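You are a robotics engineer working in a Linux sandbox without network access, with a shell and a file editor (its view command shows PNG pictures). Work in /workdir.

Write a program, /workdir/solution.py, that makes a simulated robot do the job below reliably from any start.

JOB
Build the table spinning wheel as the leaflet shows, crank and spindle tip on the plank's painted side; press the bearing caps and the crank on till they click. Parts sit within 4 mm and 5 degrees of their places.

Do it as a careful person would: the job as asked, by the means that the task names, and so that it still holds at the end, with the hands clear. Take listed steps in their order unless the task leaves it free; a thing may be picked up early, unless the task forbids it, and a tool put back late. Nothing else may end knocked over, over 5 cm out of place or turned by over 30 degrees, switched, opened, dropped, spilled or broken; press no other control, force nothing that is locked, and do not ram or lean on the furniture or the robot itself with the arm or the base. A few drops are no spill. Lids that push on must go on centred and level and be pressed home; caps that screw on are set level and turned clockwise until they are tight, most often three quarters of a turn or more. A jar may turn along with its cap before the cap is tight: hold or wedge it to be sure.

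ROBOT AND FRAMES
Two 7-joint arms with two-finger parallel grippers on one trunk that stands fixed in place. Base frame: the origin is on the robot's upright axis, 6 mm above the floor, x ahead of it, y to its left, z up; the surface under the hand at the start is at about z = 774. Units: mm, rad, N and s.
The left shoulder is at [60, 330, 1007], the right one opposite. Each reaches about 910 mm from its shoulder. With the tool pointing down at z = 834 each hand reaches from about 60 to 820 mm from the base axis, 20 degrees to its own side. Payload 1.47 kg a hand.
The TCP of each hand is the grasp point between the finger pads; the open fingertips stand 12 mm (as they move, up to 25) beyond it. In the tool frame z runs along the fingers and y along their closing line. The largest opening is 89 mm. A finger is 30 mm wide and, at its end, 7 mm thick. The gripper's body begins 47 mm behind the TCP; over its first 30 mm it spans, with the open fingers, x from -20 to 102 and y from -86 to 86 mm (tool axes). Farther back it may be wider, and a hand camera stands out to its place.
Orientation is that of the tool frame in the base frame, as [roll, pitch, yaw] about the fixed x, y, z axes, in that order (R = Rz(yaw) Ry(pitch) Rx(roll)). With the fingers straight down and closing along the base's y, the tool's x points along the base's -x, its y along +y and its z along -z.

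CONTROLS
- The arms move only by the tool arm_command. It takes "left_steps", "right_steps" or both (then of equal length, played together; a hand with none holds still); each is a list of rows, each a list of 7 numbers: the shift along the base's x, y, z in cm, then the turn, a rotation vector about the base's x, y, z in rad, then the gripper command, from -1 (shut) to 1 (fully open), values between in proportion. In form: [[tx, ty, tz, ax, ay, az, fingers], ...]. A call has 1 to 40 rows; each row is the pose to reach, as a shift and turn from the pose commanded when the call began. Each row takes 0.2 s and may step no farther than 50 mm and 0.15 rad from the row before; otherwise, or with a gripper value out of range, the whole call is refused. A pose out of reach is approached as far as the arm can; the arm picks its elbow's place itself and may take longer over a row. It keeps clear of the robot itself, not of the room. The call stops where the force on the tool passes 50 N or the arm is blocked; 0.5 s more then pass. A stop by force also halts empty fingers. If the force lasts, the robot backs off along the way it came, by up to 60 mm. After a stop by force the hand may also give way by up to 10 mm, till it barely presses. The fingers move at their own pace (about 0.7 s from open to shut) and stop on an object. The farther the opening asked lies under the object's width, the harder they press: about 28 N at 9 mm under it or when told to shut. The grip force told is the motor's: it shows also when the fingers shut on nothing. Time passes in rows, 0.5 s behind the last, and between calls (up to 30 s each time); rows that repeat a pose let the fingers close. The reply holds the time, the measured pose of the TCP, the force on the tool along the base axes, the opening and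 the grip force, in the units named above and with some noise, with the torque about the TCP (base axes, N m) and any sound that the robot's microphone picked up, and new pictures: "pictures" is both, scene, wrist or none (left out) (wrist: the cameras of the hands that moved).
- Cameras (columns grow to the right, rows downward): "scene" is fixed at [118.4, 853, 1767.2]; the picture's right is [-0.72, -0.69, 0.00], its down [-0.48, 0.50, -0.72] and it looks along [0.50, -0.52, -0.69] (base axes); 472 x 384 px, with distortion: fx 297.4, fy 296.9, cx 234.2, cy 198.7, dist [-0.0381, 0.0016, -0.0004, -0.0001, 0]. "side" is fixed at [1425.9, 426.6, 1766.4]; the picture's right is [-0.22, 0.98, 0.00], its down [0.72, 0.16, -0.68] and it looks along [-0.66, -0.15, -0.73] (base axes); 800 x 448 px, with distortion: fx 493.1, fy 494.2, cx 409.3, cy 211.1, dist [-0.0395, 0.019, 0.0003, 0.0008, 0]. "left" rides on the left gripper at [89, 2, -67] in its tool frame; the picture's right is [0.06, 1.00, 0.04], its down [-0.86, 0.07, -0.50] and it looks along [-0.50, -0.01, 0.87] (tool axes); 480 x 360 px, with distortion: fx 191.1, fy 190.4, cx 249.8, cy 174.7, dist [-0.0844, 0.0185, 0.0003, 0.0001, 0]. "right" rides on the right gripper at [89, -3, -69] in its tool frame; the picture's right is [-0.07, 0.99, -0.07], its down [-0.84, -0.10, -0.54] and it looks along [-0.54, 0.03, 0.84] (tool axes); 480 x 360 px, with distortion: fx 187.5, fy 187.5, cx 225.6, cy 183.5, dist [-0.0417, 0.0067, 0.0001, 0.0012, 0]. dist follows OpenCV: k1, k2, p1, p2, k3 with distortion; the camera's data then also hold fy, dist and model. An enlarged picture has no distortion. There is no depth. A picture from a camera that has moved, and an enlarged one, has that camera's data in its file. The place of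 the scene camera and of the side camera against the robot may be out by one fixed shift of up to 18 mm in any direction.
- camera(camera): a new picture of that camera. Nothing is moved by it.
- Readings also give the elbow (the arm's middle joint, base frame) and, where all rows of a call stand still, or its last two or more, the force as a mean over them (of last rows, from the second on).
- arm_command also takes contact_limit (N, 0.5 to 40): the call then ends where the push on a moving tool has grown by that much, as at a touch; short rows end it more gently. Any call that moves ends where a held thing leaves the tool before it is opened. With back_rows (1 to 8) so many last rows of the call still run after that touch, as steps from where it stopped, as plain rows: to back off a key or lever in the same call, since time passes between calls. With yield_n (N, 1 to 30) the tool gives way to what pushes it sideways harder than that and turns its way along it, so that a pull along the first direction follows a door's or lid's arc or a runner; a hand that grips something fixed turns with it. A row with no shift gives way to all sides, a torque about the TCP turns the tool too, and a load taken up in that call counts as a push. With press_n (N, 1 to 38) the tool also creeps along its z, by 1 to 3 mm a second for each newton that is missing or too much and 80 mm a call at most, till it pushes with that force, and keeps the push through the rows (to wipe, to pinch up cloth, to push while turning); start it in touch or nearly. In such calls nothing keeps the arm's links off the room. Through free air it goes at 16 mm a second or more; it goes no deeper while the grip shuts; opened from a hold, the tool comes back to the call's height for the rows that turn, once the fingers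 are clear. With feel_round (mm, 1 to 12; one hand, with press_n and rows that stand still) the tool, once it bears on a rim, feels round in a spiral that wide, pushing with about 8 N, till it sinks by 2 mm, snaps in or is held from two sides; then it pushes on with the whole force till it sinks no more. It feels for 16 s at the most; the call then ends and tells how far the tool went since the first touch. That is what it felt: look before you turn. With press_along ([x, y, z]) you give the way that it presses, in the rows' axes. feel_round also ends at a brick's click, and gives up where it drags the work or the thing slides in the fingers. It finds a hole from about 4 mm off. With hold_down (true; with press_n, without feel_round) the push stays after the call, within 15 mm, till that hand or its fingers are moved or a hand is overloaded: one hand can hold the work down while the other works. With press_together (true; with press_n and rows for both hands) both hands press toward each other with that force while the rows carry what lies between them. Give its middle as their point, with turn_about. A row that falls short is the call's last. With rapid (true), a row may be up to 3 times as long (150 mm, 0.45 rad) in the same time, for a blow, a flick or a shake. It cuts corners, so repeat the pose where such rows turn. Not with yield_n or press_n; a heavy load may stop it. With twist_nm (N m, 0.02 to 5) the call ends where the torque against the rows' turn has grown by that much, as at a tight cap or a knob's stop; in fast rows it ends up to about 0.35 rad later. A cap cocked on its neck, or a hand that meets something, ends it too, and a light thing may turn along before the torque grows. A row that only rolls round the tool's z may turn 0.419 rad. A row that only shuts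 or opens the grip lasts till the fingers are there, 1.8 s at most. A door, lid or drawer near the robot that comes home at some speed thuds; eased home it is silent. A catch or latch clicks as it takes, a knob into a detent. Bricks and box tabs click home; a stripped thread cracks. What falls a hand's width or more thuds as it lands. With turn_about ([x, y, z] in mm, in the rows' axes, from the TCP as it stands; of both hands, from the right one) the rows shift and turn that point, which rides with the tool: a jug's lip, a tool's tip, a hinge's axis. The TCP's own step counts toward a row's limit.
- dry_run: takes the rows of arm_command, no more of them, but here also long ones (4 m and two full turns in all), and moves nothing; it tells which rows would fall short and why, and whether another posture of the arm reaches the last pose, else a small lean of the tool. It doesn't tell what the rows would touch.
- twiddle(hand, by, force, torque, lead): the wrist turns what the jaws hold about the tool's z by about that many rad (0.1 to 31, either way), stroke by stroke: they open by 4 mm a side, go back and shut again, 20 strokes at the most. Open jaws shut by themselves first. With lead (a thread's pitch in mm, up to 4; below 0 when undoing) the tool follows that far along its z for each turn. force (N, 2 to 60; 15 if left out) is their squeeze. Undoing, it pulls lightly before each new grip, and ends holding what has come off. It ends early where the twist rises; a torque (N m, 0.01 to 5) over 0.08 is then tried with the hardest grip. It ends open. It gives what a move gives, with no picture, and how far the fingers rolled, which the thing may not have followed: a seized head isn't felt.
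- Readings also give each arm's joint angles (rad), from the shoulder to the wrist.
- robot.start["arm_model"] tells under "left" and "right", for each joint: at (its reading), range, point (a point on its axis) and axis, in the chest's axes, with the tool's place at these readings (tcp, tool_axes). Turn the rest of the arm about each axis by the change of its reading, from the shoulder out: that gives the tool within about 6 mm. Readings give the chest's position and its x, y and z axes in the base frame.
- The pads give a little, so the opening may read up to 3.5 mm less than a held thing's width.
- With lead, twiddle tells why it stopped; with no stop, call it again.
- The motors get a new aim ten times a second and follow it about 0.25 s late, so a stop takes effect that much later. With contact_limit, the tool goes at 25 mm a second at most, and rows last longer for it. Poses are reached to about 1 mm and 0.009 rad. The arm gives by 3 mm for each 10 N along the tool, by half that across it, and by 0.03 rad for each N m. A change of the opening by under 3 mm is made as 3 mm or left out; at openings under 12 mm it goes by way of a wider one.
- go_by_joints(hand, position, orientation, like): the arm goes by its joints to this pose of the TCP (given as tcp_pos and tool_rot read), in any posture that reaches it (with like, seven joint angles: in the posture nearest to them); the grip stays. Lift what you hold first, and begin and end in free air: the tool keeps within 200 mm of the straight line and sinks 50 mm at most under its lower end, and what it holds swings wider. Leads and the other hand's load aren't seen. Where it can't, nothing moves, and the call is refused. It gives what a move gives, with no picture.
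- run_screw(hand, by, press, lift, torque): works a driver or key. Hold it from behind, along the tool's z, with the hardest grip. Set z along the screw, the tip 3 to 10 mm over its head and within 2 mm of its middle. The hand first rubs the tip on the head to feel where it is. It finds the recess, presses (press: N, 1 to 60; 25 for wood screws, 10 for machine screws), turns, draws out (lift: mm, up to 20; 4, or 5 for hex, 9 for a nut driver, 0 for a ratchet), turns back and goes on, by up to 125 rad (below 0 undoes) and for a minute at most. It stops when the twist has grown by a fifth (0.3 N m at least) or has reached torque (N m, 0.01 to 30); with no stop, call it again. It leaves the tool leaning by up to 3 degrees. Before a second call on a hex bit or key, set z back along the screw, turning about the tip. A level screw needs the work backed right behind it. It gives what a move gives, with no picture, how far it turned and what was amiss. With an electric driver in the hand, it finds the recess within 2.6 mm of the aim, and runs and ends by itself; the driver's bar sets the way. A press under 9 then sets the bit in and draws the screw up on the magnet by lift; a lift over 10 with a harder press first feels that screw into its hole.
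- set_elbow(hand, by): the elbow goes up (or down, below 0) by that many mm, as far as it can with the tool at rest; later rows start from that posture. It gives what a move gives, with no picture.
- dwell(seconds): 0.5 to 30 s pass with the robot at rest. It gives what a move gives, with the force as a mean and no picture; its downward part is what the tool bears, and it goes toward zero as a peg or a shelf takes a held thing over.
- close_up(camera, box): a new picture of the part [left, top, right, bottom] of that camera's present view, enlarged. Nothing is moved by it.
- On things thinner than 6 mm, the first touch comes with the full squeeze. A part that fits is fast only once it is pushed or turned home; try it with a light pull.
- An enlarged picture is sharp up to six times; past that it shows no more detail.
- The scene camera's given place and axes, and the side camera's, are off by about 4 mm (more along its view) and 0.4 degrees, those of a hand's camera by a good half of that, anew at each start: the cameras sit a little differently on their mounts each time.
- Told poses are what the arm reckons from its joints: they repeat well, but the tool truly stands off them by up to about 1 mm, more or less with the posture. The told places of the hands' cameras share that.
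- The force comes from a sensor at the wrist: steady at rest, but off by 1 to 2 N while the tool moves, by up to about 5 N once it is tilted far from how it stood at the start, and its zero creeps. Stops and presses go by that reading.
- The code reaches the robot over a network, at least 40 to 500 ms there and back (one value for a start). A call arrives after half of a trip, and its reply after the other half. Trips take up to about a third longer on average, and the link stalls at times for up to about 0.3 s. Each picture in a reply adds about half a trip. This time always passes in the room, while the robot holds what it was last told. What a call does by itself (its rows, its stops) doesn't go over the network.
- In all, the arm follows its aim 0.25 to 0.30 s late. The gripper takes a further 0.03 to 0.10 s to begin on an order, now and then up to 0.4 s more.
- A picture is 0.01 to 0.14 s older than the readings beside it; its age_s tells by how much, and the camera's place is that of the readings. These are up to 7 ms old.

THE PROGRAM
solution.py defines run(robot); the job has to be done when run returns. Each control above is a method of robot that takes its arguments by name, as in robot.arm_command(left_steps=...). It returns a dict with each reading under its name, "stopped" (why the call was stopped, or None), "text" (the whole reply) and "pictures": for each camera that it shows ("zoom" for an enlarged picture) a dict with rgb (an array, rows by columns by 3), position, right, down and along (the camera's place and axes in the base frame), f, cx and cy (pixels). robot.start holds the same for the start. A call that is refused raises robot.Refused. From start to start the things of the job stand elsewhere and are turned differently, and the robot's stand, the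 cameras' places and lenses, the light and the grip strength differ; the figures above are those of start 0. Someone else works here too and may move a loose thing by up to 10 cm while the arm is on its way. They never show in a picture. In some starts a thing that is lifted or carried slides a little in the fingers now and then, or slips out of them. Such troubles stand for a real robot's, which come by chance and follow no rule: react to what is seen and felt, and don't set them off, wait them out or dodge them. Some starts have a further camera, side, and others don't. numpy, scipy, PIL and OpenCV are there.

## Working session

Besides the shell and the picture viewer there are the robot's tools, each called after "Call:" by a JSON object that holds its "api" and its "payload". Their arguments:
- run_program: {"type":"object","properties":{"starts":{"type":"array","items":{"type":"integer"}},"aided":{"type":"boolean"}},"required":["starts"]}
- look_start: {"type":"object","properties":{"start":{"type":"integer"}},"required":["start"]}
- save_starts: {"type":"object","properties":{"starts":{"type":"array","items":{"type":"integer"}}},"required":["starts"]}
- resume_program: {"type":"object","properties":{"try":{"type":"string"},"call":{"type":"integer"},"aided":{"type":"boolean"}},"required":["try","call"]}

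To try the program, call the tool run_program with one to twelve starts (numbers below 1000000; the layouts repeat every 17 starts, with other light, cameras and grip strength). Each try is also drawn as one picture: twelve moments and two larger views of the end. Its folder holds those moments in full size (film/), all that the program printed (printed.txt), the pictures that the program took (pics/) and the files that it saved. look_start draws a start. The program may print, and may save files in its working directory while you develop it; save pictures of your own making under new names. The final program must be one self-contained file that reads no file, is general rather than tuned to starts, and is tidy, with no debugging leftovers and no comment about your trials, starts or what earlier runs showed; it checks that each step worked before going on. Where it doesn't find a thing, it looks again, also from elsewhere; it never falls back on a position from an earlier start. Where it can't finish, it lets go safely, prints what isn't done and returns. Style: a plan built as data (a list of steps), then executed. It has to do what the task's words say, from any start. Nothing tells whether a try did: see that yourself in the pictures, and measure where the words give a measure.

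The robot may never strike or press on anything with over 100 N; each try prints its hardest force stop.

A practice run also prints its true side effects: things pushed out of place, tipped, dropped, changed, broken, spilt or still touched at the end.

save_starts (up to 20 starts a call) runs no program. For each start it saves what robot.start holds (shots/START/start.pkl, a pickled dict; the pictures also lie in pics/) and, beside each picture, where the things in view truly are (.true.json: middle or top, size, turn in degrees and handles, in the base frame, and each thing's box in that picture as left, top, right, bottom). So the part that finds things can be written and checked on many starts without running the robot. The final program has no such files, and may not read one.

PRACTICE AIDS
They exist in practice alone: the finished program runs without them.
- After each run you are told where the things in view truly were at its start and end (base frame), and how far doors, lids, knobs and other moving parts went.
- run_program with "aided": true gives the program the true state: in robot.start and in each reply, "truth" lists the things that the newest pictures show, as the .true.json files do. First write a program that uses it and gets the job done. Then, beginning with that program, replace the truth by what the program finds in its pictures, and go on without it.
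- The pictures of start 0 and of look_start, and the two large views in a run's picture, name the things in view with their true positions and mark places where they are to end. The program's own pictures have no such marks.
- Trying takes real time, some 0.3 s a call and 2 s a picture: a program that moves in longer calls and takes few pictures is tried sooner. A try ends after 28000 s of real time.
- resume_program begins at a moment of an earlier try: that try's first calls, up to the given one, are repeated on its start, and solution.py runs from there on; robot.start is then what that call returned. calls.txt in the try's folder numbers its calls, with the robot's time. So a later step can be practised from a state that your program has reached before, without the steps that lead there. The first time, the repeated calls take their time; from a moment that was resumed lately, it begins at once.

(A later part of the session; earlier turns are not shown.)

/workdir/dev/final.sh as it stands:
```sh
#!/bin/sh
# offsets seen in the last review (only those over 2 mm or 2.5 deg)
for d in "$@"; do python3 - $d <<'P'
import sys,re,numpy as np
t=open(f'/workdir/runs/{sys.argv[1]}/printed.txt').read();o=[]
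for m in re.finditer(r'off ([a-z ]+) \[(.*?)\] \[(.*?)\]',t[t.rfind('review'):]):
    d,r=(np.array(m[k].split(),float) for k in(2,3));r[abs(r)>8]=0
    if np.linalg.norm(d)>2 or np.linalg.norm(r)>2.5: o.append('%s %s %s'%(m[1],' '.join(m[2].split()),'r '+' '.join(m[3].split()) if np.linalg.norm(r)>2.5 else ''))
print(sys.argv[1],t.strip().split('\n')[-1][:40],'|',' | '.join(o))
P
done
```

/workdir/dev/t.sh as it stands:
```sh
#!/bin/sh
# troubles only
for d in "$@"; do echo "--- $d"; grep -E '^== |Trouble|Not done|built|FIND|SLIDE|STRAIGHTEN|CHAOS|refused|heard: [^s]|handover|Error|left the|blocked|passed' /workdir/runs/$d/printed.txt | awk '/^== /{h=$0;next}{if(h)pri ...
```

```bash
cd /workdir && cat src/l_handler.py src/k_scout.py
```

```text
# ---------------------------------------------------------------------------- handling parts

HOVER, HOME = 12, 3.5
STUCK_PULL, HARDEST_PUSH = 3.2, 40.0


class Handler(Scout):
    """Takes parts, passes them on, lets go of them and presses on them."""

    def clasp(self, part, leg, tool):
        """Brings the open fingers round the part and shuts them."""
        arm = leg.arm
        self.creep(arm, tool)
        arm.grip(0)
        if abs(arm.opening + 2 * part.kind.play - leg.opening) > 5:
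            arm.grip(leg.opening)
            raise Trouble(f"the fingers missed the {part.kind.name}")
        arm.load = Load(part, inv(arm.pose) @ tool @ inv(leg.hold), arm.opening)
        arm.way_back = []

    def take_hold(self, part, leg):
        """Grips the part where it is; returns the upward force that was read with the hand empty."""
        arm, planned = leg.arm, leg.start @ leg.hold
        hold = inv(part.pose) @ planned
        arm.asked_opening = FULL_OPENING
        self.travel(arm, Obstacles(self.bench).lifted(arm, outside(planned), 12))
        if not self.update(arm, part, STANDING):
            self.lose(part)
            raise Trouble(f"the {part.kind.name} is not where it was")
        tool = part.pose @ hold
        if norm((tool - planned)[:3, 3]) > 5 or norm(motion(planned, tool)[3:]) > 0.1:
            raise Trouble(f"the {part.kind.name} has moved")
        arm.grip(leg.opening)
        arm.settle(self.obstacles(arm).lifted(arm, outside(tool), 12))
        if outside(tool) is not tool:
            self.creep(arm, outside(tool))
            arm.way_back = [arm.pose]
        unloaded = arm.force[2]
        self.clasp(part, leg, tool)
        self.bench.parts.remove(part)
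        self.update_load(arm)
        return unloaded

    def pick(self, part, leg, way_out):
        arm, unloaded = leg.arm, self.take_hold(part, leg)
        if self.bench.height_of(part) < -5:
            self.pull_out(arm, unloaded)
        elif way_out[2] < 0.5:
            self.creep(arm, shifted(arm.pose, way_out * 25))

    def pull_out(self, arm, unloaded):
        """Lifts the load out of its hole; one that sticks is rocked till it comes."""
        part, start = arm.load.part, arm.pose[2, 3]
        axes = itertools.cycle((Y, Y, Y, X))
        for _ in range(40):
            tool, frame, pull = arm.pose, arm.pose @ arm.load.offset, unloaded - arm.force[2]
            if tool[2, 3] > start + TENON + 2:
                return
            if pull < STUCK_PULL:
                arm.nudge(Z * 5, pace=4)
            else:
                axis, foot = frame[:3, :3] @ next(axes), apply(frame, Z * 6)
                arm.command([motion(tool, turned(tool, rot(axis * 0.065 * side), foot)) for side in (1, 1, -1, -1) * 3 + (0,)])
        arm.nudge(-Z * 8, pace=2, contact_limit=STUCK_PULL)
        self.release(arm)
        raise Trouble(f"the {part.kind.name} is stuck")

    def hand_over(self, give, take):
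        giver, taker, part = give.arm, take.arm, give.arm.load.part
        self.travel(giver, give.end @ inv(giver.load.offset))
        self.update_load(giver)
        part.pose = giver.pose @ giver.load.offset
        if not hands_pass(part.pose, [give._replace(hold=inv(giver.load.offset)), take], 3):
            raise Trouble(f"the {part.kind.name} has slid in the fingers")
        _, near, aside = parting(taker, part.pose @ take.hold)
        taker.asked_opening = take.opening
        self.cross(taker, aside)
        taker.way_back = [near, aside]
        taker.follow([near], pace=15)
        if not self.update(taker, part, OFFERED):
            raise Trouble(f"the {part.kind.name} was not seen in the {giver.name} hand")
        self.clasp(part, take, part.pose @ take.hold)
        giver.load = None
        giver.grip(give.opening)
        giver.way_back = parting(giver, giver.pose)[1:]
        self.update_load(taker)
        self.park(giver)

    def offer(self, arm, hover):
        """Brings the load to that pose of the tool and sees how it sits, from higher up if it is hidden there."""
        obstacles, load = self.obstacles(arm), arm.load
        spots = apply(load.offset, load.part.shape.cloud)
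        tools = shifted(np.tile(hover, (7, 1, 1)), np.outer(np.arange(7) * 15, Z))
        tools = arm.eased(tools, tools[:, :3, 3])
        hidden = np.array([obstacles.hidden_share(apply(tool, spots), (tool @ arm.mount)[:3, 3]) for tool in tools])
        best = np.argmin(np.maximum(hidden, 0.2) + np.isinf(arm.strain(tools, 1)))
        self.cross(arm, tools[best])
        if hidden[best] < 0.5 and not self.update_load(arm):
            raise Trouble(f"the {load.part.kind.name} was not seen in the fingers")
        self.creep(arm, hover)

    def lower(self, arm, target, way, depth, enough=HOME):
        """Slides the load to the target till it bears, feeling round if it catches; returns how far it is short."""
        def shortfall():
            return (target - arm.pose @ arm.load.offset)[:3, 3] @ way

        arm.settle(shifted(target, -way * (depth + 4)) @ inv(arm.load.offset), arm.load.offset[:3, 3])
        arm.nudge(way * (depth + 9), pace=2.5, contact_limit=TOUCH)
        if depth and shortfall() > enough:
            arm.command(np.zeros((5, 6)), press_n=9, feel_round=3, press_along=way.tolist())
        return shortfall()

    def release(self, arm):
        load, arm.load = arm.load, None
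        load.part.pose = arm.pose @ load.offset
        self.bench.parts.append(load.part)
        arm.grip(load.width + 2 * load.part.kind.play)
        tool = arm.pose
        arm.way_back = [] if outside(tool) is tool else [outside(tool)]
        self.withdraw(arm)
        arm.grip(FULL_OPENING)

    def set_down(self, arm, target):
        part = arm.load.part
        self.travel(arm, shifted(target, Z * HOVER) @ inv(arm.load.offset))
        self.update_load(arm)
        self.lower(arm, target, -Z, 0)
        self.release(arm)
        part.pose = shifted(part.pose, -Z * self.bench.height_of(part))

    def put_away(self, arm):
        """Sets the load down on a free spot, so that it can be taken anew."""
        self.withdraw(arm)
        self.update_load(arm)
        self.set_down(arm, plan_rest(Obstacles(self.bench), arm))

    def reach_for(self, arm, tool, way):
        """Brings the shut fingers along the way to that pose."""
        self.withdraw(arm)
        arm.grip(0)
        if arm.opening > 4:
            raise Trouble(f"the {arm.name} fingers do not shut")
        self.cross(arm, shifted(tool, -way * 8))
        arm.way_back = [arm.pose]
        arm.settle(tool, Z * fingertip(0))

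    def press(self, arm, way, backer=None):
        """Pushes ever harder along the way till a click is heard, while the backer holds against it."""
        pushes = {arm: way, backer: -way} if backer else {arm: way}
        anchors = {hand: apply(hand.pose, Z * 20) for hand in pushes}
        sent = {hand: np.zeros(3) for hand in pushes}
        unloaded = arm.force

        def play(shifts, shares):
            steps = {}
            for hand, shift in shifts.items():
                sent[hand] = sent[hand] + shift
                steps.update(hand.steps(np.outer(shares, [*shift, 0, 0, 0])))
            return arm.digest(self.robot.arm_command(**steps))

        for _ in range(30):
            drifts = {hand: apply(hand.pose, Z * 20) - anchors[hand] for hand in pushes}
            missing = HARDEST_PUSH - (unloaded - arm.force) @ way
            if arm.heard_click or missing < 0 or abs(drifts[arm] @ way) > 12:
                break
            drifts[arm] -= way * (drifts[arm] @ way - (drifts[backer] @ way if backer else 0))
            advance = np.clip(missing / 5, 0.8, 2.5)
            if play({hand: advance * push - 0.6 * drifts[hand] for hand, push in pushes.items()}, [1])["stopped"]:
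                return
        play({hand: -shift for hand, shift in sent.items()}, np.arange(1, 9) / 8)


# ---------------------------------------------------------------------------- looking round

CALIBRATION_VIEWS = (340, -2.1, 0), (330, -0.8, -0.6), (520, 0, 0), (330, 0.8, 0.3), (340, 2.1, -0.3)
PLANK_AREAS = (560, 30), (600, 150), (600, -120), (470, 0), (700, 0)
BOARD_AREAS = (640, 340), (640, 220), (640, 460), (520, 340), (740, 340)
SURE, CLEAR, LIKELY = 0.75, 0.52, 0.36
DEPTH_NOISE = 2.5
STANDING = 8, 8, 0.02, 0.001, 0.001, 0.2
STORED = 8, 8, 0.3, 0.002, 0.002, 0.2
LYING = 8, 8, 2, 0.1, 0.1, 0.3
SEATED = 1, 1, 0.5, 0.02, 0.02, 0.05
OFFERED = 0.5, 0.5, 0.5, 0.02, 0.02, 0.02
HELD = 1, 1, 0.3, 0.01, 0.01, 0.04


class Scout(Mover):
    """Finds the things with the hand cameras and keeps the bench up to date."""

    def __init__(self, robot):
        super().__init__(robot)
        self.last_seen = {}

    def sight(self, arm, points, margin=10.0):
        """An enlarged picture of the points, and what may hide things in it."""
        blockers = [(thing.shape, thing.pose) for thing in self.bench.parts + self.bench.supports]
        for hand in self.arms:
            blockers.append((gripper_shape(round(hand.opening)), hand.pose))
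            if hand.load:
                blockers.append((hand.load.part.shape, hand.pose @ hand.load.offset))
        return arm.look(points, margin), blockers

    def look_down_on(self, arm, centre, distance, aside=0.0, part=None):
        way = Z + rot(Z * aside) @ unit((arm.shoulder - centre) * [1, 1, 0]) * (0.55 if aside else 0.15)
        self.go_to_see(arm, centre, distance, lambda tools, eyes: 5 * angle(eyes - centre, way)
                       + 0.4 * abs(arm.posture(tools).roll), part)

    def two_sights(self, points, distance, arm=None, part=None):
        centre, sights = (points.min(0) + points.max(0)) / 2, []
        arm = arm or self.viewer(centre)
        for aside in (-1.1, 1.1):
            self.look_down_on(arm, centre, distance, aside * arm.side, part)
            sights.append(self.sight(arm, points))
        return sights

    def survey(self):
        self.bench = Bench()
        self.calibrate()
        self.take_stock([self.find_board(arm) for arm in self.arms[::-1]])
        self.bench.surveyed = True
        self.find_missing()

    def spot_plank(self, arm):
        for x, y in PLANK_AREAS:
            centre = np.array([x, y, self.bench.table + PLANK_SIZE[2]])
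            self.look_down_on(arm, centre, 470)
            found = spot_plank(arm.look(centre, 300), centre, self.bench.scale)
            if found is not None:
                return found
        raise Trouble("the plank was not found")

    def sight_plank(self, arm, shape, rough):
        """Fits the plank's sockets in the arm's present view, from a pose that may be 20 mm off."""
        sockets = apply(rough, SOCKETS * shape.scale)
        views = [arm.look(group, 32) for group in (sockets[:2], sockets[2:])]
        shifts = grid(np.arange(-20, 21), np.arange(-20, 21), [0])
        starts = [shifted(rough, unit(rough[:3, 3] - views[0].eye) * depth) for depth in range(-28, 29, 4)]
        scores = np.array([sum(view.likeness(shape, start, shifts, 1.5, []) for view in views) for start in starts])
        start, shift = np.unravel_index(scores.argmax(), scores.shape)
        hand = [(gripper_shape(round(arm.opening)), arm.pose)]
        result = fit(shape, shifted(starts[start], shifts[shift]), [(view, hand) for view in views],
                     (10, 10, 10, 0.02, 0.02, 0.05), pivot=0 * Z, reaches=(4, 3, 2, 1, 0.7, 0.7))
        if result.support > SURE:
            return Sighting(arm, views[0].told, inv(views[0].pose) @ result.pose, shape.scale, result.information)
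        return None

    def feel_plank(self, arm, plank):
        """The height of the plank's top, by a light touch of the fingertips."""
        tools = np.array([plank @ pose(rot(Z * turn) @ DOWN, (x, 0, fingertip(18) + 10))
                          for turn in (0, PI) for x in (-40, 0, 100)])
        arm.asked_opening = 18
        self.travel(arm, tools[arm.strain(shifted(tools, Z * 200)).argmin()])
        if not arm.nudge(-Z * 18, pace=1.5, contact_limit=3)["stopped"]:
            raise Trouble("the plank is not where it was seen")
        height = arm.pose[2, 3] - fingertip(arm.opening)
        self.withdraw(arm)
        arm.asked_opening = FULL_OPENING
        return height

    def calibrate(self):
        """Measures the plank, and on it how the cameras truly sit on the hands."""
        bench, sightings = self.bench, []
        for arm in self.arms:
            plank = self.spot_plank(arm)
            for distance, roll, lean in CALIBRATION_VIEWS:
                self.go_to_see(arm, plank[:3, 3], distance, lambda tools, eyes: 2 * abs(tools[:, 2, 0] + lean)
                               + 2 * abs(arm.posture(tools).roll - roll))
                seen = self.sight_plank(arm, plank_shape(bench.scale), plank)
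                if seen:
                    sightings.append(seen)
                    plank, bench.scale, seats, worst = calibrate(sightings, self.arms)
                    arm.correction = seats[arm]
            if sum(seen.arm is arm for seen in sightings) < 4 or worst > 8:
                raise Trouble("the views of the plank do not agree")
        plank, bench.scale, seats, _ = calibrate(sightings, self.arms, [self.feel_plank(arm, plank)])
        for arm in self.arms:
            arm.correction = seats[arm]
        bench.plank = Thing(plank_shape(bench.scale), plank)
        bench.table = plank[2, 3] - PLANK_SIZE[2] * bench.scale

    def find_slab(self, arm, size, centre):
        """The pose of a board or plank of that size near the centre, by its outline, or None."""
        shape = slab_shape(self.bench.scale, *size)
        self.look_down_on(arm, centre, 470)
        sights = [self.sight(arm, centre, shape.radius + 100)]
        sights = [(view, [blocker for blocker in blockers if blocker[0].radius < 160]) for view, blockers in sights]
        spots = grid(np.arange(-150, 150, 5), np.arange(-200, 200, 5), [0]) + centre
        fits = [fit(shape, start, sights, STANDING, reaches=(8, 6, 4, 2, 1.5))
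                for start in search(shape, 2, [pose()], spots, sights, 5)]
        best = max(fits, key=lambda result: result.support * min(1, result.seen / 120))
        return best.pose if best.support > 0.5 else None

    def find_board(self, arm):
        """Finds the parts board on the arm's side; returns the spots on it and two sights of them."""
        shape = slab_shape(self.bench.scale, *BOARD_SIZE)
        for x, y in BOARD_AREAS:
            found = self.find_slab(arm, BOARD_SIZE, np.array([x, y * arm.side, self.bench.table + BOARD_SIZE[2] * shape.scale]))
            if found is not None:
                break
        else:
            raise Trouble(f"no parts board was found on the {arm.name}")
        board = Thing(shape, found)
        self.bench.boards.append(board)
        sights = self.two_sights(np.vstack([board.corners, board.middle + Z * 170]), 340, arm)
        spots = apply(board.pose, grid(*[np.arange(-half, half, 2.5) for half in shape.corners.max(0)[:2]], [0]))
        arm.balance = white_balance(sights[0][0], spots)
        for view, _ in sights:
            view.balance = arm.balance
        return spots, sights

    def take_stock(self, looks):
        """Finds the parts on the boards, the large ones first since they may hide others."""
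        bench = self.bench
        for kind in sorted((step.kind for step in PLAN), key=lambda kind: -kind.shape(1).radius):
            part, score = max((self.best_match(kind, [scaled(kind.stored, bench.scale)], *look, STORED) for look in looks),
                              key=lambda match: match[1])
            if score < LIKELY:
                continue
            bench.parts.append(part)
            foot = pose(rot(Z * heading(part.pose)), [*part.pose[:2, 3], bench.boards[0].pose[2, 3]])
            if kind.cradle:
                bench.cradles.append(Thing(cradle_shape(bench.scale, *kind.cradle), foot))
            if kind.stored[2, 3] < 0:
                bench.holes.append(foot[:3, 3])
            for _, sights in looks:
                for _, blockers in sights:
                    blockers.append((part.shape, part.pose))

    def best_match(self, kind, rests, spots, sights, slack, step=2.5):
        """The likeliest further part of this kind on the spots, and its agreement with the pictures."""
        shape = kind.shape(self.bench.scale)
        for part in self.bench.parts:
            spots = spots[norm((spots - part.middle)[:, :2], axis=1) > 15]
        fits = [fit(shape, start, sights, slack, reaches=(4, 3, 2, 1.2, 1))
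                for start in search(shape, kind.turns, rests, spots, sights, step, 3 + 2 * len(rests))]
        matches = [(Thing(shape, result.pose, kind), agreement(shape, result, sights, 120)) for result in fits]
        return max((match for match in matches if self.bench.has_room_for(match[0])),
                   key=lambda match: match[1], default=(None, 0))

    def lose(self, part):
        self.bench.parts = [other for other in self.bench.parts if other is not part]
        self.last_seen[part.kind] = part.middle

    def missing(self):
        known = self.bench.parts + [arm.load.part for arm in self.arms if arm.load]
        return Counter(step.kind for step in PLAN) - Counter(part.kind for part in known)

    def find_missing(self):
        for kind in self.missing().elements():
            self.find(kind)

    def find(self, kind):
        """Searches the bench for a part that may lie in any way, first round where it was last seen."""
        bench = self.bench
        first = [self.last_seen[kind]] if kind in self.last_seen else [board.middle for board in bench.boards]
        further = sorted(grid((400, 680), (-450, -150, 150, 450), [0]), key=lambda centre: norm(centre - first[0]))
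        rests = [resting(kind.shape(bench.scale), down) for down in kind.downs] + [scaled(kind.stored, bench.scale)]
        best, best_score, tried = None, LIKELY, []
        for centre in first + further:
            spots = bench.spots(centre, 190, 2.5)
            sights = self.two_sights(spots, 420)
            for _ in range(2):
                for place in tried:
                    spots = spots[norm((spots - place)[:, :2], axis=1) > 20]
                part, score = self.best_match(kind, rests, spots, sights, LYING)
                if score < 0.7 * LIKELY:
                    break
                tried.append(part.middle)
                part, score = self.best_match(kind, rests, bench.spots(part.middle, 24, 1.5),
                                              self.close_sights(part, 35), LYING, 1.5)
                if score > best_score:
                    best, best_score = part, score
                if best_score > CLEAR:
                    return bench.add(best)
        if best:
            bench.add(best)

    def relocate(self, support):
        """Looks whether the plank or a board has been moved."""
        size = PLANK_SIZE if support is self.bench.plank else BOARD_SIZE
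        found = self.find_slab(self.viewer(support.middle), size, support.pose[:3, 3])
        if found is not None:
            found = min(spun(found, 2), key=lambda frame: norm(frame - support.pose))
            if norm(apply(found - support.pose, support.shape.corners)[:, :2], axis=1).max() > 5:
                self.bench.slide(support, pose(rot(Z * heading(found)), [*found[:2, 3], support.pose[2, 3]]))

    def match(self, thing, sights, slack, **options):
        """Corrects the thing's pose by the sights; whether they show it there."""
        frame, score = refit(thing.shape, thing.pose, sights, slack, **options)
        if score > LIKELY:
            thing.pose = frame
        return score > LIKELY

    def close_sights(self, part, margin=0):
        points = np.vstack([part.corners + way * margin for way in circle(4)])
        return self.two_sights(points, 200 + part.shape.radius, part=part)

    def match_seated(self, part, sights):
        """Like match; one of the sights is enough, since spokes may hide the part in the other."""
        return any(self.match(part, chosen, SEATED) for chosen in (sights, sights[:1], sights[1:]))

    def update(self, arm, thing, slack, **options):
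        """Looks at a thing from where the arm is."""
        return self.match(thing, [self.sight(arm, thing.corners)], slack, **options)

    def update_load(self, arm):
        """Sees how the part sits in the fingers; the first look, before it is lifted, is the yardstick."""
        load, tool = arm.load, arm.pose
        ray = tool[:3, :3] @ unit(Z * 8 - arm.mount[:3, 3])
        load.part.pose = before = shifted(tool @ load.offset, ray * (load.bias or 0))
        pivot = apply(inv(load.offset), Z * 8)
        if not self.update(arm, load.part, HELD, axes=tool[:3, [2, 0, 1]], pivot=pivot):
            return False
        farther = apply(load.part.pose - before, pivot) @ ray
        if load.bias is None:
            load.bias, farther = farther, 0
        load.offset = inv(tool) @ shifted(load.part.pose, -ray * (load.bias + farther * (abs(farther) < DEPTH_NOISE)))
        return True

    def update_plank(self, arm, near):
        """Corrects the plank's pose by its sockets round that point."""
        plank = self.bench.plank
        pivot = apply(inv(plank.pose), near) * [1, 1, 0]
        sockets = SOCKETS * self.bench.scale
        nearest = sockets[np.argsort(norm(sockets - pivot, axis=1))[:2]]
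        points = apply(plank.pose, np.vstack([spot + circle(4) * 14 for spot in (pivot, *nearest)]))
        if not self.match(plank, [self.sight(arm, points)], (8, 8, 0.02, 1e-4, 1e-4, 0.01), pivot=pivot):
            raise Trouble("the plank has moved")
```

```bash
cd /workdir && cat dev/rec.py dev/chaos.py; sh dev/t.sh 022_start40 022_start43 022_start46 022_start25 022_start27 022_start28 022_start30 022_start33; sh dev/final.sh 022_start40 022_start43 022_start25 022_start27 022_start28 022_start30 022_start33
```

```text
# ---- dev recorder
import pickle as _pk, traceback as _tb
LOG=[]; TAG=['']; NOTE=[]; W=[]; FITS=[]
np.set_printoptions(precision=1,suppress=True,linewidth=200)
class Rec:
    def __init__(s,r): s._r=r; s.start=r.start; s.Refused=r.Refused; s.last=dict(r.start)
    def __getattr__(s,n):
        def f(**k):
            try: r=getattr(s._r,n)(**k)
            except s.Refused as e:
                print('   ##refused',n,e); raise
            s.last.update(r); L=s.last
            LOG.append(dict(n=len(LOG)+1,call=n,args=k,tag=TAG[0],cam=k.get('camera'),text=r['text'],truth=r.get('truth') if r.get('pictures') else None,
                tcp={h:pose(Rotation.from_euler('xyz',L[h+'_tool_rot']).as_matrix(),L[h+'_tcp_pos']) for h in('left','right')},w={h:L[h+'_gripper_width'] for h in('left','right')},q={h:L[h+'_joint angles'] for h in('left','right')}))
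            if n not in('close_up','camera'):
                x=[l for l in r['text'].split('\n') if not re.match(r'(left_|right_|chest|clock|(left|right) joints allow|stops so far)',l)]
                h='left' if 'left_steps' in k else 'right'
                if x: print('   #%d'%len(LOG),re.sub(r'[;.] the commanded pose[^|]*','',' | '.join(x))[:300].replace('the force on the tool','F'),L[h+'_ft_force'])
            return r
        return f
def _truth(thing):
    T=[l for l in LOG if l['call']=='close_up'][-1]['truth'] or []
    c=apply(thing.pose,thing.shape.middle);nm=thing.kind.name.split()[-1] if thing.kind else 'plank'
    T=[t for t in T if t['name'].split()[-1]==nm]
    return 'err %s'%min((c-t['centre'] for t in T),key=norm) if T else ''
def _wrap(cls,name,after=None,before=None):
    old=getattr(cls,name)
    def new(s,*a,**k):
        b=before(s,*a,**k) if before else None
        r=old(s,*a,**k)
        if after: after(s,r,b,*a,**k)
        return r
    setattr(cls,name,new)
_refit=refit
def refit(shape,frame,sights,slack,**k):
    r=_refit(shape,frame,sights,slack,**k);FITS.append(dict(n=len(LOG),start=frame,end=r[0],score=r[1],slack=slack,k=k));return r
def _upd(s,r,b,thing,sights,slack,*a,**k):
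    F=FITS[-1];p=k.get('pivot',thing.shape.middle);A=k['axes'][:,[1,2,0]] if slack is HELD else np.eye(3);F['name']=thing.kind.name if thing.kind else 'plank';F['state']=_state(s);F['views']=len(sights)
    print('  #%d see %s%s %.2f d%s r%s %s'%(len(LOG),'HELD ' if slack is HELD else '',F['name'],F['score'],apply(F['end']-F['start'],p)@A,np.degrees(rotvec(F['end']@inv(F['start'])))@A,_truth(thing)))
def _state(w):
    b=w.bench
    return dict(n=len(LOG),s=b.scale,table=b.table,P=b.plank.pose,boards=[x.pose for x in b.boards],parts=[(p.kind.name,p.pose) for p in b.parts],fix={a.name:a.correction for a in w.arms},
        bal={a.name:a.balance for a in w.arms},holes=b.holes,cradles=[(c.shape.radius>40,c.pose) for c in b.cradles],clicked=set(w.clicked),placer=w.placer and w.arms.index(w.placer),fitted={k:b.parts.index(p) for k,p in w.fitted.items() if p in b.parts})
def _step(s,step):
    TAG[0]=step.name
    if not any(a.load for a in s.arms): NOTE.append(_state(s));print('== #%d t=%.0f %s'%(len(LOG),s.arms[0].readings['clock'],step.name))
def _done(s,r,b,step,p,*a):
    if a and r: return
    D=inv(s.bench.plank.pose);d=s.drawn_place(step)
    if norm(apply(p.pose-d,p.shape.middle))<20: print('  off',step.name,(apply(p.pose-d,p.shape.middle))@D[:3,:3].T,np.degrees(rotvec(p.pose@inv(d)))@D[:3,:3].T,'' if r else 'WRONG')
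_wrap(Scout,'match',_upd);_wrap(Builder,'advance',None,_step);_wrap(Builder,'sits_right',_done)
_wrap(Builder,'review',None,lambda s:print('== #%d review'%len(LOG)))
_wrap(Bench,'slide',None,lambda s,t,f:print('  SLIDE',motion(t.pose,f)*[1,1,1,57,57,57]))
_wrap(Scout,'find',None,lambda s,k:print('  #%d FIND'%len(LOG),k.name,s.last_seen.get(k)))
_wrap(Scout,'find_slab',lambda s,r,b,arm,size,c:print('  #%d slab'%len(LOG),None if r is None else r[:3,3]-c))
_wrap(Scout,'best_match',lambda s,r,b,kind,rests,*a:len(rests)>1 and r[0] and print('  #%d best'%len(LOG),r[0].middle,r[0].pose[2,:3],'%.2f'%r[1],_truth(r[0])))
_wrap(Scout,'feel_plank',lambda s,r,b,arm,P:print('felt %.1f seen %.1f'%(r,P[2,3])))
_wrap(Handler,'pick',None,lambda s,part,leg,w:print('  pick',leg.arm.name,'lean',[round(np.degrees(angle((f@leg.hold)[:3,2],-Z))) for f in(leg.start,leg.end)],'open',leg.opening))
_wrap(Handler,'hand_over',None,lambda s,g,t:print('  handover lean',[round(np.degrees(angle((f@t.hold)[:3,2],-Z))) for f in(t.start,t.end)],'open',t.opening))
_wrap(Handler,'press',lambda s,r,b,*a:print('  #%d-%d pressed'%(b,len(LOG))),lambda *a:len(LOG))
_wrap(Handler,'pull_out',lambda s,r,b,*a:len(LOG)-b>6 and print('  #%d-%d rocked'%(b,len(LOG))),lambda *a:len(LOG))
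_wrap(Handler,'lower',lambda s,r,b,arm,*a:print('  #%d short %.1f w %.1f'%(len(LOG),r,arm.opening)))
_wrap(Builder,'straighten',None,lambda s,st:print('  STRAIGHTEN',st.name))
_wrap(Arm,'unwind',None,lambda s:print('  unwind',s.name,s.reading('joint angles')))
_run=run
def run(robot):
    try: _run(Rec(robot))
    except Exception: print(_tb.format_exc()[-1000:])
    finally:
        _pk.dump(dict(start={k:v for k,v in robot.start.items()},log=LOG,note=NOTE,fits=FITS),open('log.pkl','wb'))
        print(' '*3000)
# ---- dev: drop parts on purpose in aided runs
DROPS=set();_rng=[None];_follow=Arm.follow
def _chaos(s,path,*a,**k):
    if s.load and TAG[0] in DROPS and len(path)>8:
        DROPS.remove(TAG[0]);_follow(s,path[:int(_rng[0].integers(2,len(path)))],*a,**k)
        print('  #%d CHAOS drop'%len(LOG),TAG[0],s.pose[:3,3]);s.grip(s.opening+30);s.grip(0)
    return _follow(s,path,*a,**k)
Arm.follow=_chaos
_build=Builder.build
def _chaos_build(s):
    if 'truth' not in s.robot.start: return _build(s)
    _rng[0]=np.random.default_rng(int(abs(s.arms[0].mount.sum())*1e5))
    DROPS.update(_rng[0].choice([x.name for x in PLAN],5,replace=False,p=np.array([1,1,.5,2,2,3,2,2,3,2,3,3])/24.5))
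    while True:
        _build(s)
        if not s.open_steps(): return
        bad=s.open_steps()[0];print('CHAOS gave up',bad.name);gone={bad.name}
        if PLAN.index(bad)<3 or any(a.load for a in s.arms): return
        for x in list(PLAN):
            if x.name in gone or gone&set(x.on): gone.add(x.name);PLAN.remove(x)
Builder.build=_chaos_build
--- 022_start40
== #444 review | The spinning wheel is built.
--- 022_start43
== #217 t=447 crank |   handover lean [38, 60] open 33
== #434 review | TypeError: _done() got an unexpected keyword argument 'share'
--- 022_start46
== #201 t=414 front cap | Trouble: the front tall post is not seen in its place
== #327 t=656 rear short post | TypeError: _done() got an unexpected keyword argument 'share'
--- 022_start25
  #55 FIND crank None
== #474 t=1405 wool cone | Trouble: the wool cone is not where it was
== #476 review |   #499 FIND wool cone [583.5 230.3 819.3]
== #529 t=1541 bobbin | TypeError: _done() got an unexpected keyword argument 'share'
--- 022_start27
  #55 FIND short post None
  #64 FIND bobbin None
== #382 t=814 spindle | Trouble: the spindle has moved
== #385 review |   SLIDE [ 1.9  2.9  0.   0.  -0.   0.6]
== #404 t=873 spindle | Trouble: the spindle has moved
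== #520 review | The spinning wheel is built.
--- 022_start28
== #54 t=116 rear tall post |    #70 stopped in row 17 (right hand): the held thing left the tool [-0.5, -0.1, 0.3]
Trouble: the tall post left the fingers
== #70 review |   #81 FIND tall post [432.2   8.1 943.5]
== #90 t=250 rear tall post |   handover lean [45, 0] open 26
== #490 review |   SLIDE [ 2.8  2.6  0.  -0.  -0.   1.1]
The spinning wheel is built.
--- 022_start30
== #105 t=224 wheel | Trouble: the wheel has moved
== #190 t=408 front cap | Trouble: no hand can take the bearing cap
== #195 review |   #215 FIND bearing cap [816.8 312.7 817.1]
== #237 t=563 front cap |    #252 stopped in row 4 (left hand): the held thing left the tool [-0.2, 0.5, -0.4]
Trouble: the bearing cap left the fingers
== #252 review |   #272 FIND bearing cap [591.6 225.  900.7]
== #281 t=689 front cap |   handover lean [55, 15] open 23
== #451 t=1068 spindle | Trouble: the spindle has moved
== #498 t=1179 distaff | Trouble: the distaff has moved
== #612 t=1438 rear tall post |   STRAIGHTEN rear tall post
Trouble: no hand can take the tall post
== #616 review |   SLIDE [ 0.7 -3.2  0.  -0.   0.   1.5]
TypeError: _done() got an unexpected keyword argument 'share'
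--- 022_start33
== #53 t=118 rear tall post | Trouble: the rear tall post does not go in
== #421 review | The spinning wheel is built.
022_start40 The spinning wheel is built. | front tall post -2. -0.4 -0.5 
022_start43 TypeError: _done() got an unexpected key | 
022_start25 TypeError: _done() got an unexpected key | crank -0.6 -1.2 -1.8  | bobbin 6.3 5.6 -0.2 
022_start27 The spinning wheel is built. | 
022_start28 The spinning wheel is built. | 
022_start30 TypeError: _done() got an unexpected key | 
022_start33 The spinning wheel is built. | crank 1.4 -1. -2.1  | wool cone 1.1 2. 0.3 
```

```bash
cd /workdir && cat src/h_bench.py src/i_planner.py | cut -c1-200
```

```text
# ---------------------------------------------------------------------------- the bench and the ways over it

TABLE_HEIGHT = 774.0
CELL, MAP_CORNER, MAP_CELLS = 4.0, np.array([-100, -1100]), (350, 550)
LOW_CLUTTER, SIDE_CLUTTER, TALLEST_PART, BACK_CLUTTER = 80, 110, 220, 330
BACK_SLOPE = 1.8


@dataclass(eq=False)
class Thing:
    shape: Shape
    pose: np.ndarray
    kind: Kind = None

    @property
    def middle(self):
        return apply(self.pose, self.shape.middle)

    @property
    def corners(self):
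        return apply(self.pose, self.shape.corners)

    @property
    def cloud(self):
        return apply(self.pose, self.shape.cloud)


@dataclass
class Load:
    part: Thing
    offset: np.ndarray  # the part's pose in the tool frame
    width: float
    bias: float = None  # how much farther off than it is the camera sees it
    aim: np.ndarray = None  # the pose of the tool that was found free for putting it in
    tries: int = 0


def cells(points):
    index = np.clip(np.rint((points[..., :2] - MAP_CORNER) / CELL).astype(int), 0, np.subtract(MAP_CELLS, 1))
    return index[..., 0], index[..., 1]


def footprint(points):
    outline = cv2.convexHull(np.stack(cells(points)[::-1], 1).astype(np.int32))
    return cv2.fillConvexPoly(np.zeros(MAP_CELLS, np.uint8), outline, 1)


class Bench:
    """All that is known to stand on the table."""

    def __init__(self):
        self.table, self.scale, self.surveyed = TABLE_HEIGHT, USUAL_SCALE, False
        self.plank, self.boards, self.cradles, self.holes, self.parts = None, [], [], [], []

    @property
    def supports(self):
        return [self.plank, *self.boards] if self.plank else []

    def slide(self, support, frame):
        """Notes that the plank or a board has gone to that pose, with all that stands on it."""
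        by, area = frame @ inv(support.pose), footprint(support.corners)
        for thing in self.parts + self.cradles:
            if area[cells(thing.pose[:3, 3])]:
                thing.pose = by @ thing.pose
        self.holes = [apply(by, hole) if area[cells(hole)] else hole for hole in self.holes]
        support.pose = frame

    def levels(self):
        """A height map of the table, the plank and the boards."""
        levels = np.full(MAP_CELLS, self.table, np.float32)
        for support in self.supports:
            levels[footprint(support.corners) > 0] = support.pose[2, 3]
        return levels

    def height_of(self, part):
        """How far the part is over the level under its middle."""
        return part.corners[:, 2].min() - self.levels()[cells(part.middle)]

    def spots(self, centre, half, step):
        spots = grid(*[np.arange(-half, half, step)] * 2, [0]) + centre
        spots[:, 2] = self.levels()[cells(spots)]
        return spots

    def add(self, part):
        if -5 < self.height_of(part) < 0:
            part.pose = shifted(part.pose, -Z * self.height_of(part))
        self.parts.append(part)

    def has_room_for(self, part):
        return not any(other.shape.contains(apply(inv(other.pose), part.cloud), 3).any() for other in self.parts)

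    def ground(self):
        """The levels, and round the work a bank that covers whatever else may stand there."""
        x = (MAP_CORNER[0] + CELL * np.indices(MAP_CELLS)[0]).astype(np.float32)
        if not self.surveyed:
            return self.table + np.clip(BACK_SLOPE * (x - 720), TALLEST_PART, BACK_CLUTTER)
        strays = [part.middle + circle(8) * (part.shape.radius + 40)
                  for part in self.parts if part.corners[:, 2].min() < self.table + 3]
        corners = np.vstack([support.corners for support in self.supports] + strays)
        work = footprint(np.vstack([corners, corners * [0, 1, 1]]))
        outside = cv2.distanceTransform(1 - work, cv2.DIST_L2, 5) * CELL
        back = min(board.corners[:, 0].max() for board in self.boards)
        bank = np.minimum(BACK_SLOPE * outside + 10 * (outside > 0),
                          np.clip(BACK_SLOPE * (x - back + 30), SIDE_CLUTTER, BACK_CLUTTER))
        return np.maximum(cv2.dilate(self.levels(), np.ones((3, 3))), self.table + bank).astype(np.float32)


class Obstacles:
    """The bench as it stands now, without one part and with further points, for planning moves."""

    def __init__(self, bench, without=None, further=np.zeros((0, 3))):
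        self.bench, self.ground = bench, bench.ground()
        self.parts = [part for part in bench.parts if part is not without]
        clouds = [thing.cloud for thing in self.parts + bench.cradles]
        clouds += [support.cloud[support.shape.cloud[:, 2] > 1] for support in bench.supports]
        self.cloud = np.vstack([further, *clouds])
        self.tops = {0: np.maximum(self.ground, bench.table + LOW_CLUTTER)}
        np.maximum.at(self.tops[0], cells(self.cloud), self.cloud[:, 2])

    def rise(self, points, margin):
        if margin not in self.tops:
            disc = cv2.getStructuringElement(cv2.MORPH_ELLIPSE, (2 * round(margin / CELL) + 1,) * 2)
            self.tops[margin] = cv2.dilate(self.tops[0], disc) + margin
        return (self.tops[margin][cells(points)] - points[..., 2]).max(-1, initial=0)

    def lifted(self, arm, tools, margin, body=None):
        """The poses, raised till the hand, its load and the forearm keep that margin over everything."""
        body = arm.body if body is None else body
        for _ in range(2):
            points = carried(tools, body)
            rise = np.multiply.outer(np.maximum(self.rise(points, margin), self.rise(arm.links(tools), LINK_RADIUS)), Z)
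            lowest = np.take_along_axis(points, points[..., 2:].argmin(-2)[..., None], -2)[..., 0, :]
            tools = arm.eased(shifted(tools, rise), lowest + rise)
        return tools

    def hidden_share(self, cloud, eye, owner=None):
        points = thinned(cloud, 40)
        hidden = np.zeros(len(points), bool)
        for part in self.parts:
            if part is not owner:
                hidden |= part.shape.hides(apply(inv(part.pose), points), apply(inv(part.pose), eye), 1)
        return hidden.mean()

    def route(self, arm, goal):
        """Poses that lead from over the hand's place to over the goal, or None."""
        ends = [self.lifted(arm, end, 8) for end in (arm.pose, goal)]
        for margin, radius in itertools.product((24, 12), (np.inf, 640, 560, 480)):
            outs = [(end[:3, 3] - arm.shoulder) * [1, 1, 0] for end in ends]
            drawn_in = [shifted(end, -unit(out) * max(norm(out) - radius, 0)) for end, out in zip(ends, outs)]
            path = self.lifted(arm, arm.sweep([ends[0], *drawn_in, ends[1]]), margin)
            z = path[:, 2, 3]
            z[:] = np.minimum(np.maximum.accumulate(z), np.maximum.accumulate(z[::-1])[::-1])
            path = arm.eased(path, path[:, :3, 3])
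            if np.isfinite(arm.strain(path, leeway=1)).all():
                return [*path, ends[1]]
        return None


# ---------------------------------------------------------------------------- choosing grips

STEEPEST_LEAN = 1.35
GOOD_ENOUGH, SET_DOWN_COST, HANDOVER_COST = 4.0, 2.0, 3.0
MEETING_SPOTS = (440, 310), (500, 310)
STEP_ASIDE = 130
PAD_SPOTS = [(depth, aside, cost + 0.05 * abs(aside))  # from the pads' tip, from their middle, cost
             for depth, reach, cost in ((19, 8, 0), (12, 8, 0.1), (6, 8, 0.5), (2.8, 12.2, 2.5))
             for aside in (0, -reach, reach)]
PEG_OPENING, LONGEST_DRAG = 24, 45
Holds = namedtuple("Holds", "tools openings costs")
Leg = namedtuple("Leg", "arm hold opening start end")
Carry = namedtuple("Carry", "cost legs")


@lru_cache(None)
def all_holds(kind, scale):
    """Every pose of the tool on a part of this kind, with the opening to come with and a cost."""
    rows, cloud = [], thinned(kind.shape(scale).cloud, 800)
    for grip in kind.grips:
        width = grip.width * scale
        for flip, turn, (depth, aside, unsure) in itertools.product((1, -1), np.arange(24) * PI / 12, PAD_SPOTS):
            y = grip.closing * flip
            z = rot(grip.closing * turn) @ (X if grip.closing[2] else Z)
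            rotation = np.column_stack([np.cross(y, z), y, z])
            tool = pose(rotation, grip.point * scale - rotation @ [aside, 0, fingertip(width) - depth])
            if gripper_gap(tool, width + 4, cloud) > 0:
                hidden = gripper_shape(round(width + 4)).hides(apply(inv(tool), cloud[:80]), USUAL_EYE, 0).mean()
                rows.append((tool, round(width + 2 * kind.play), grip.cost + unsure + 3 * hidden))
    return Holds(*map(np.array, zip(*rows)))


def pushes():
    """Poses of the tool in which the shut fingers push along z on the origin: end on, side on or with an edge."""
    rows = []
    for k in range(-6, 7):
        rotation = rot(Y * k * PI / 12)
        touching = [-15 * np.sign(k), 0, fingertip(0) - 8 * (abs(k) == 6)]
        rows.append((pose(rotation, -rotation @ touching), 0, 0 if k % 6 == 0 else 0.6 + abs(np.sin(k * PI / 6))))
    return Holds(*map(np.array, zip(*rows)))


def drawn_back(tool):
    return shifted(tool, -45 * tool[:3, 2])


def outside(tool):
    """The pose from which the open fingers can rise: drawn back if one of them lies under the other."""
    return drawn_back(tool) if abs(tool[2, 1]) > 0.17 else tool


class Station:
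    """Equivalent poses of a part, and what it costs each arm to take it or leave it there with each hold.

    The costs are lower bounds till confirm has looked for collisions.
    """

    def __init__(self, obstacles, arms, cloud, frames, holds, entry=0 * Z):
        self.obstacles, self.arms, self.cloud, self.frames, self.holds, self.entry = obstacles, arms, cloud, frames, holds, entry
        tools = self.tools()
        lean = angle(tools[..., :3, 2], -Z)
        usable = lean < STEEPEST_LEAN
        for opening in np.unique(holds.openings):
            chosen = usable & (holds.openings == opening)[:, None]
            corners = carried(tools[chosen], np.vstack([grid(*box) for box in gripper_boxes(opening)]))
            usable[chosen] = self.over_ground(corners)
        tools = tools[usable]
        lever = norm((tools[:, :3, 3] - apply(frames[0], cloud.mean(0)))[:, :2], axis=1)
        leaning = 0.8 * lean[usable] ** 2 + 2 * np.maximum(lean[usable] - 1, 0)
        self.costs = np.full((len(arms), *lean.shape), np.inf, np.float32)
        for costs, arm in zip(self.costs, arms):
            strain = np.maximum(arm.strain(tools), arm.strain(shifted(tools, entry), 1) if entry.any() else 0)
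            costs[usable] = strain + leaning + abs(tools[:, 2, 1]) + 0.01 * lever
        self.costs += holds.costs[:, None] / 2
        self.confirmed = np.zeros(self.costs.shape, bool)

    def tools(self):
        return self.frames @ self.holds.tools[:, None]

    @cached_property
    def least(self):
        return self.costs.min(2)

    def over_ground(self, points):
        return (points[..., 2] - self.obstacles.ground[cells(points)]).min(-1) > LEAST_GAP

    def surcharge(self, arm, hold, frame):
        obstacles, tool, opening = self.obstacles, frame @ self.holds.tools[hold], self.holds.openings[hold]
        own, hand = apply(frame, self.cloud), gripper_points(opening)
        if (not self.over_ground(apply(tool, hand)) or obstacles.rise(arm.links(tool), LINK_RADIUS)
                or passing_gap([tool], opening, obstacles.cloud) < LEAST_GAP):
            return np.inf
        free, entered = outside(tool), shifted(tool, self.entry)
        if passing_gap([tool, free, shifted(free, Z * (np.ptp(own[:, 2]) + 12))], opening, own) < LEAST_GAP:
            return np.inf
        body = np.vstack([hand, apply(inv(tool), thinned(own, 1500))])
        ways = [[tool, turn_off, obstacles.lifted(arm, turn_off, 16, body)] for turn_off in (entered, free)]
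        gap = min(passing_gap(way, opening, obstacles.cloud) for way in ways)
        if gap < LEAST_GAP:
            return np.inf
        hidden = obstacles.hidden_share(own, (tool @ arm.mount)[:3, 3]) if opening else 0
        overhead = max(arm.strain(way[2], 1) for way in ways)
        return 3 / gap - 0.15 + 1.5 * hidden + max(overhead - arm.strain(tool), 0)

    def confirm(self, hand, hold):
        """Whether the least cost of this hand and hold was final; it comes nearer to being so."""
        turn = self.costs[hand, hold].argmin()
        if self.confirmed[hand, hold, turn]:
            return True
        self.confirmed[hand, hold, turn] = True
        self.charge(hand, hold, self.surcharge(self.arms[hand], hold, self.frames[turn]))
        return False

    def charge(self, hand, hold, more):
        self.costs[hand, hold, self.costs[hand, hold].argmin()] += more
        self.least[hand, hold] = self.costs[hand, hold].min()

    def frame(self, hand, hold):
        return self.frames[self.costs[hand, hold].argmin()]

    def leg(self, hand, hold, start, end):
        return Leg(self.arms[hand], self.holds.tools[hold], self.holds.openings[hold], start, end)

    def choices(self):
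        """The arms and poses of the tool that serve here, the cheapest first."""
        while self.least.min() < np.inf:
            hand, hold = np.unravel_index(self.least.argmin(), self.least.shape)
            if self.confirm(hand, hold):
                yield self.arms[hand], self.frame(hand, hold) @ self.holds.tools[hold]
                self.charge(hand, hold, np.inf)


def in_one_hand(start, end, limit):
    """The cheapest way under the limit to carry a part between two stations with one grip, or None."""
    while True:
        costs = start.least + end.least
        hand, hold = np.unravel_index(costs.argmin(), costs.shape)
        if not costs[hand, hold] < limit:
            return None
        if end.confirm(hand, hold) and start.confirm(hand, hold):
            return Carry(costs[hand, hold], [end.leg(hand, hold, start.frame(hand, hold), end.frame(hand, hold))])


def parting(arm, tool):
    """The poses by which a hand leaves a handover."""
    return [tool, drawn_back(tool), shifted(drawn_back(tool), Y * arm.side * STEP_ASIDE)]


def hands_pass(frame, legs, gap):
    """Whether each of two hands can come to the part and leave it while the other holds it."""
    return all(passing_gap(parting(one.arm, frame @ one.hold), one.opening,
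                           apply(frame @ other.hold, gripper_points(other.opening))) > gap
               for one, other in (legs, legs[::-1]))


def meeting(table, legs):
    """The pose of a part in which two hands come to it from their own sides, or None."""
    down = unit(sum(leg.hold[:3, 2] for leg in legs))
    across = unit(sum(-leg.arm.side * leg.hold[:3, 2] for leg in legs))
    between_hands = pose(np.column_stack([np.cross(down, across), across, -down]), sum(leg.hold[:3, 3] for leg in legs) / 2)
    frames = np.array([pose(rot(Y * pitch), (x, 0, table + height)) @ inv(between_hands)
                       for pitch in (0, -0.35, -0.7) for x, height in MEETING_SPOTS])
    strain = sum(leg.arm.strain(tools) for leg in legs
                 for tools in np.swapaxes([parting(leg.arm, frame @ leg.hold) for frame in frames], 0, 1))
    frame = frames[strain.argmin()]
    return frame if strain.min() < 3 and hands_pass(frame, legs, 7) else None


def from_hand_to_hand(start, end, limit):
    """The cheapest way under the limit to carry a part between two stations with a handover, or None."""
    best = None
    for giver, taker in ((0, 1), (1, 0)):
        gives = np.flatnonzero(start.least[giver] + end.least[taker].min() + HANDOVER_COST < limit)
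        takes = np.flatnonzero(end.least[taker] + start.least[giver].min() + HANDOVER_COST < limit)
        a, b = start.holds.tools[gives][:, None], end.holds.tools[takes]
        spread = angle(a[..., :3, 2], b[..., :3, 2])
        apart = norm(a @ [0, 0, 10, 1] - b @ [0, 0, 10, 1], axis=-1) + 1e-6
        pairing = np.where((abs(spread - 1.8) < 0.8) & (apart > 34), HANDOVER_COST + (spread - 1.8) ** 2 + 40 / apart, np.inf)
        pairing += (start.holds.costs[gives][:, None] + end.holds.costs[takes]) / 2
        for _ in range(min(3 * pairing.size, 3000)):
            costs = pairing + start.least[giver, gives][:, None] + end.least[taker, takes]
            i, j = np.unravel_index(costs.argmin(), costs.shape)
            if not costs[i, j] < limit:
                break
            if end.confirm(taker, takes[j]) and start.confirm(giver, gives[i]):
                give = start.leg(giver, gives[i], start.frame(giver, gives[i]), None)
                take = end.leg(taker, takes[j], None, end.frame(taker, takes[j]))
                frame = meeting(start.obstacles.bench.table, [give, take])
                pairing[i, j] = np.inf
                if frame is not None:
                    best, limit = Carry(costs[i, j], [give._replace(end=frame), take._replace(start=frame)]), costs[i, j]
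    return best


def in_any_way(start, end, limit):
    return in_one_hand(start, end, limit) or from_hand_to_hand(start, end, limit)


def free_places(obstacles, part, downs):
    """Poses in which the part can be set down on a board or on the plank."""
    bench = obstacles.bench
    holes = np.vstack([*bench.holes, apply(bench.plank.pose, SOCKETS * bench.scale)])
    taken = cKDTree(np.vstack([obstacles.cloud, *(holes + way * 8 for way in circle(8))])[:, :2])
    rests = [frame for down in downs for frame in headings(resting(part.shape, down), part.kind.turns, 12)]
    places = []
    for support in bench.supports:
        half = support.shape.corners.max(0)[:2]
        for spot in grid(*[np.linspace(30 - size, size - 30, int(size / 35) + 1) for size in half], [0]):
            for frame in (shifted(rest, spot) for rest in rests):
                corners = apply(frame, thinned(part.shape.cloud, 80))
                if (abs(corners[:, :2]) < half - 6).all() and taken.query(apply(support.pose, corners)[:, :2])[0].min() > 20:
                    places.append(support.pose @ frame)
    return thinned(np.array(places), 4000 // (part.kind.turns + 15))


def tipped(part, toward, by):
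    """The part's pose when it is tipped over the cheek of its cradle that faces that point."""
    axle, hub = part.pose[:3, 2], part.pose[:3, 3]
    axle = axle * np.sign(axle @ (toward - hub))
    return turned(part.pose, rot(np.cross(Z, axle) * by), hub + axle * part.kind.cradle[2])


def plan_carry(obstacles, arms, part, target, entry, placers):
    """How to carry a part toward the target, where one of the placers leaves it, and whether that ends there.

    Where no single grip serves, it goes from hand to hand, or is set down on the way to be taken anew;
    failing that, it goes to where the most grips are open.
    """
    kind, holds = part.kind, all_holds(part.kind, part.shape.scale)

    def station(frames, *more):
        return Station(obstacles, arms, part.shape.cloud, np.array(frames), holds, *more)

    start = station([*spun(part.pose, kind.turns), *(tipped(part, 0 * X, by) for by in kind.tips)])
    start.costs[..., kind.turns:] += 14 * np.array(kind.tips)
    end = station(spun(target, kind.turns), entry)
    end.costs[[arm not in placers for arm in arms]] = np.inf
    if not any(start.choices()):
        raise Trouble(f"no hand can take the {kind.name}")
    if not any(end.choices()):
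        raise OutOfReach(f"no hand can place the {kind.name}")
    direct = in_one_hand(start, end, np.inf) or Carry(np.inf, [])
    if direct.cost < GOOD_ENOUGH:
        return direct, True
    best = direct = from_hand_to_hand(start, end, direct.cost) or direct
    stops_on = lru_cache(None)(lambda k: [station(spun(frame, kind.turns))
                                          for frame in free_places(obstacles, part, kind.downs[k:k + 1])])
    for carry, k, most in ((in_one_hand, 0, 60), (in_one_hand, 1, 60), (in_any_way, 0, 8)):
        stops = [stop for stop in stops_on(k) if stop.least.min() < np.inf]
        for stop in sorted(stops, key=lambda stop: sum(min((stop.least + other.least).min(), 30) for other in (start, end)))[:most]:
            first = carry(start, stop, best.cost - SET_DOWN_COST - end.least.min() - stop.least.min() - 0.3)
            second = first and carry(stop, end, best.cost - SET_DOWN_COST - first.cost - 0.3)
            if second:
                best = Carry(first.cost + SET_DOWN_COST + second.cost, first.legs)
        if best.legs:
            return best, best is direct
    for k in range(len(kind.downs)):
        for stop in sorted(stops_on(k), key=lambda stop: np.isinf(stop.least).sum()):
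            first = in_one_hand(start, stop, np.inf)
            if first:
                return first, False
    raise Trouble(f"no grips take the {kind.name} to its place")


def plan_hold(obstacles, arms, part):
    """How to take hold of a part where it is."""
    station = Station(obstacles, arms, part.shape.cloud, spun(part.pose, part.kind.turns), all_holds(part.kind, part.shape.scale))
    carry = in_one_hand(station, station, np.inf)
    if not carry:
        raise Trouble(f"no hand can take the {part.kind.name}")
    return carry.legs[0]


def held_station(obstacles, arm, frames, entry=0 * Z):
    """A station for the arm's load, as it is held."""
    load = arm.load
    holds = Holds(inv(load.offset)[None], np.array([round(load.width + 2 * load.part.kind.play)]), np.zeros(1))
    return Station(obstacles, [arm], load.part.shape.cloud, np.array(frames), holds, entry)


def plan_rest(obstacles, arm):
    """A pose in which the arm can set its load down as it holds it; if need be, one from which it settles."""
    part = arm.load.part
    for height, down in itertools.product((0, 6, 15), (*part.kind.downs, arm.load.offset[2, :3])):
        frames = [shifted(frame, Z * height) for place in free_places(obstacles, part, [down])
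                  for frame in spun(place, part.kind.turns)]
        for _, tool in held_station(obstacles, arm, frames).choices() if frames else ():
            return tool @ arm.load.offset
    raise Trouble(f"there is no room to set the {part.kind.name} down")


def plan_drag(obstacles, arms):
    """The arm, the pose of its tool on the peg and the shift that draw the plank nearer, clear of the boards."""
    bench = obstacles.bench
    peg = bench.plank.pose @ pose(position=np.array([*PEG, 20]) * bench.scale)
    holds = Holds(pose(DOWN, Z * fingertip(8))[None], np.array([PEG_OPENING]), np.zeros(1))
    for turn in (0, 0.5, -0.5, 1, -1):
        shift = rot(Z * turn) @ X * -LONGEST_DRAG
        if not any((footprint(bench.plank.corners + shift) & footprint(board.corners)).any() for board in bench.boards):
            for arm, tool in Station(obstacles, arms, np.zeros((1, 3)), spun(peg, ROUND), holds, shift).choices():
                return arm, tool, shift
    raise Trouble("the plank cannot be drawn nearer")


def plan_pushes(obstacles, arms, spot, way):
    """A station for shut fingers that push on the spot along the way."""
    obstacles.cloud = obstacles.cloud[norm(obstacles.cloud - spot, axis=1) > 25]
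    return Station(obstacles, arms, Z[None] * 20, spun(pose(swing(Z, way), spot), ROUND), pushes(), -way * 10)
```

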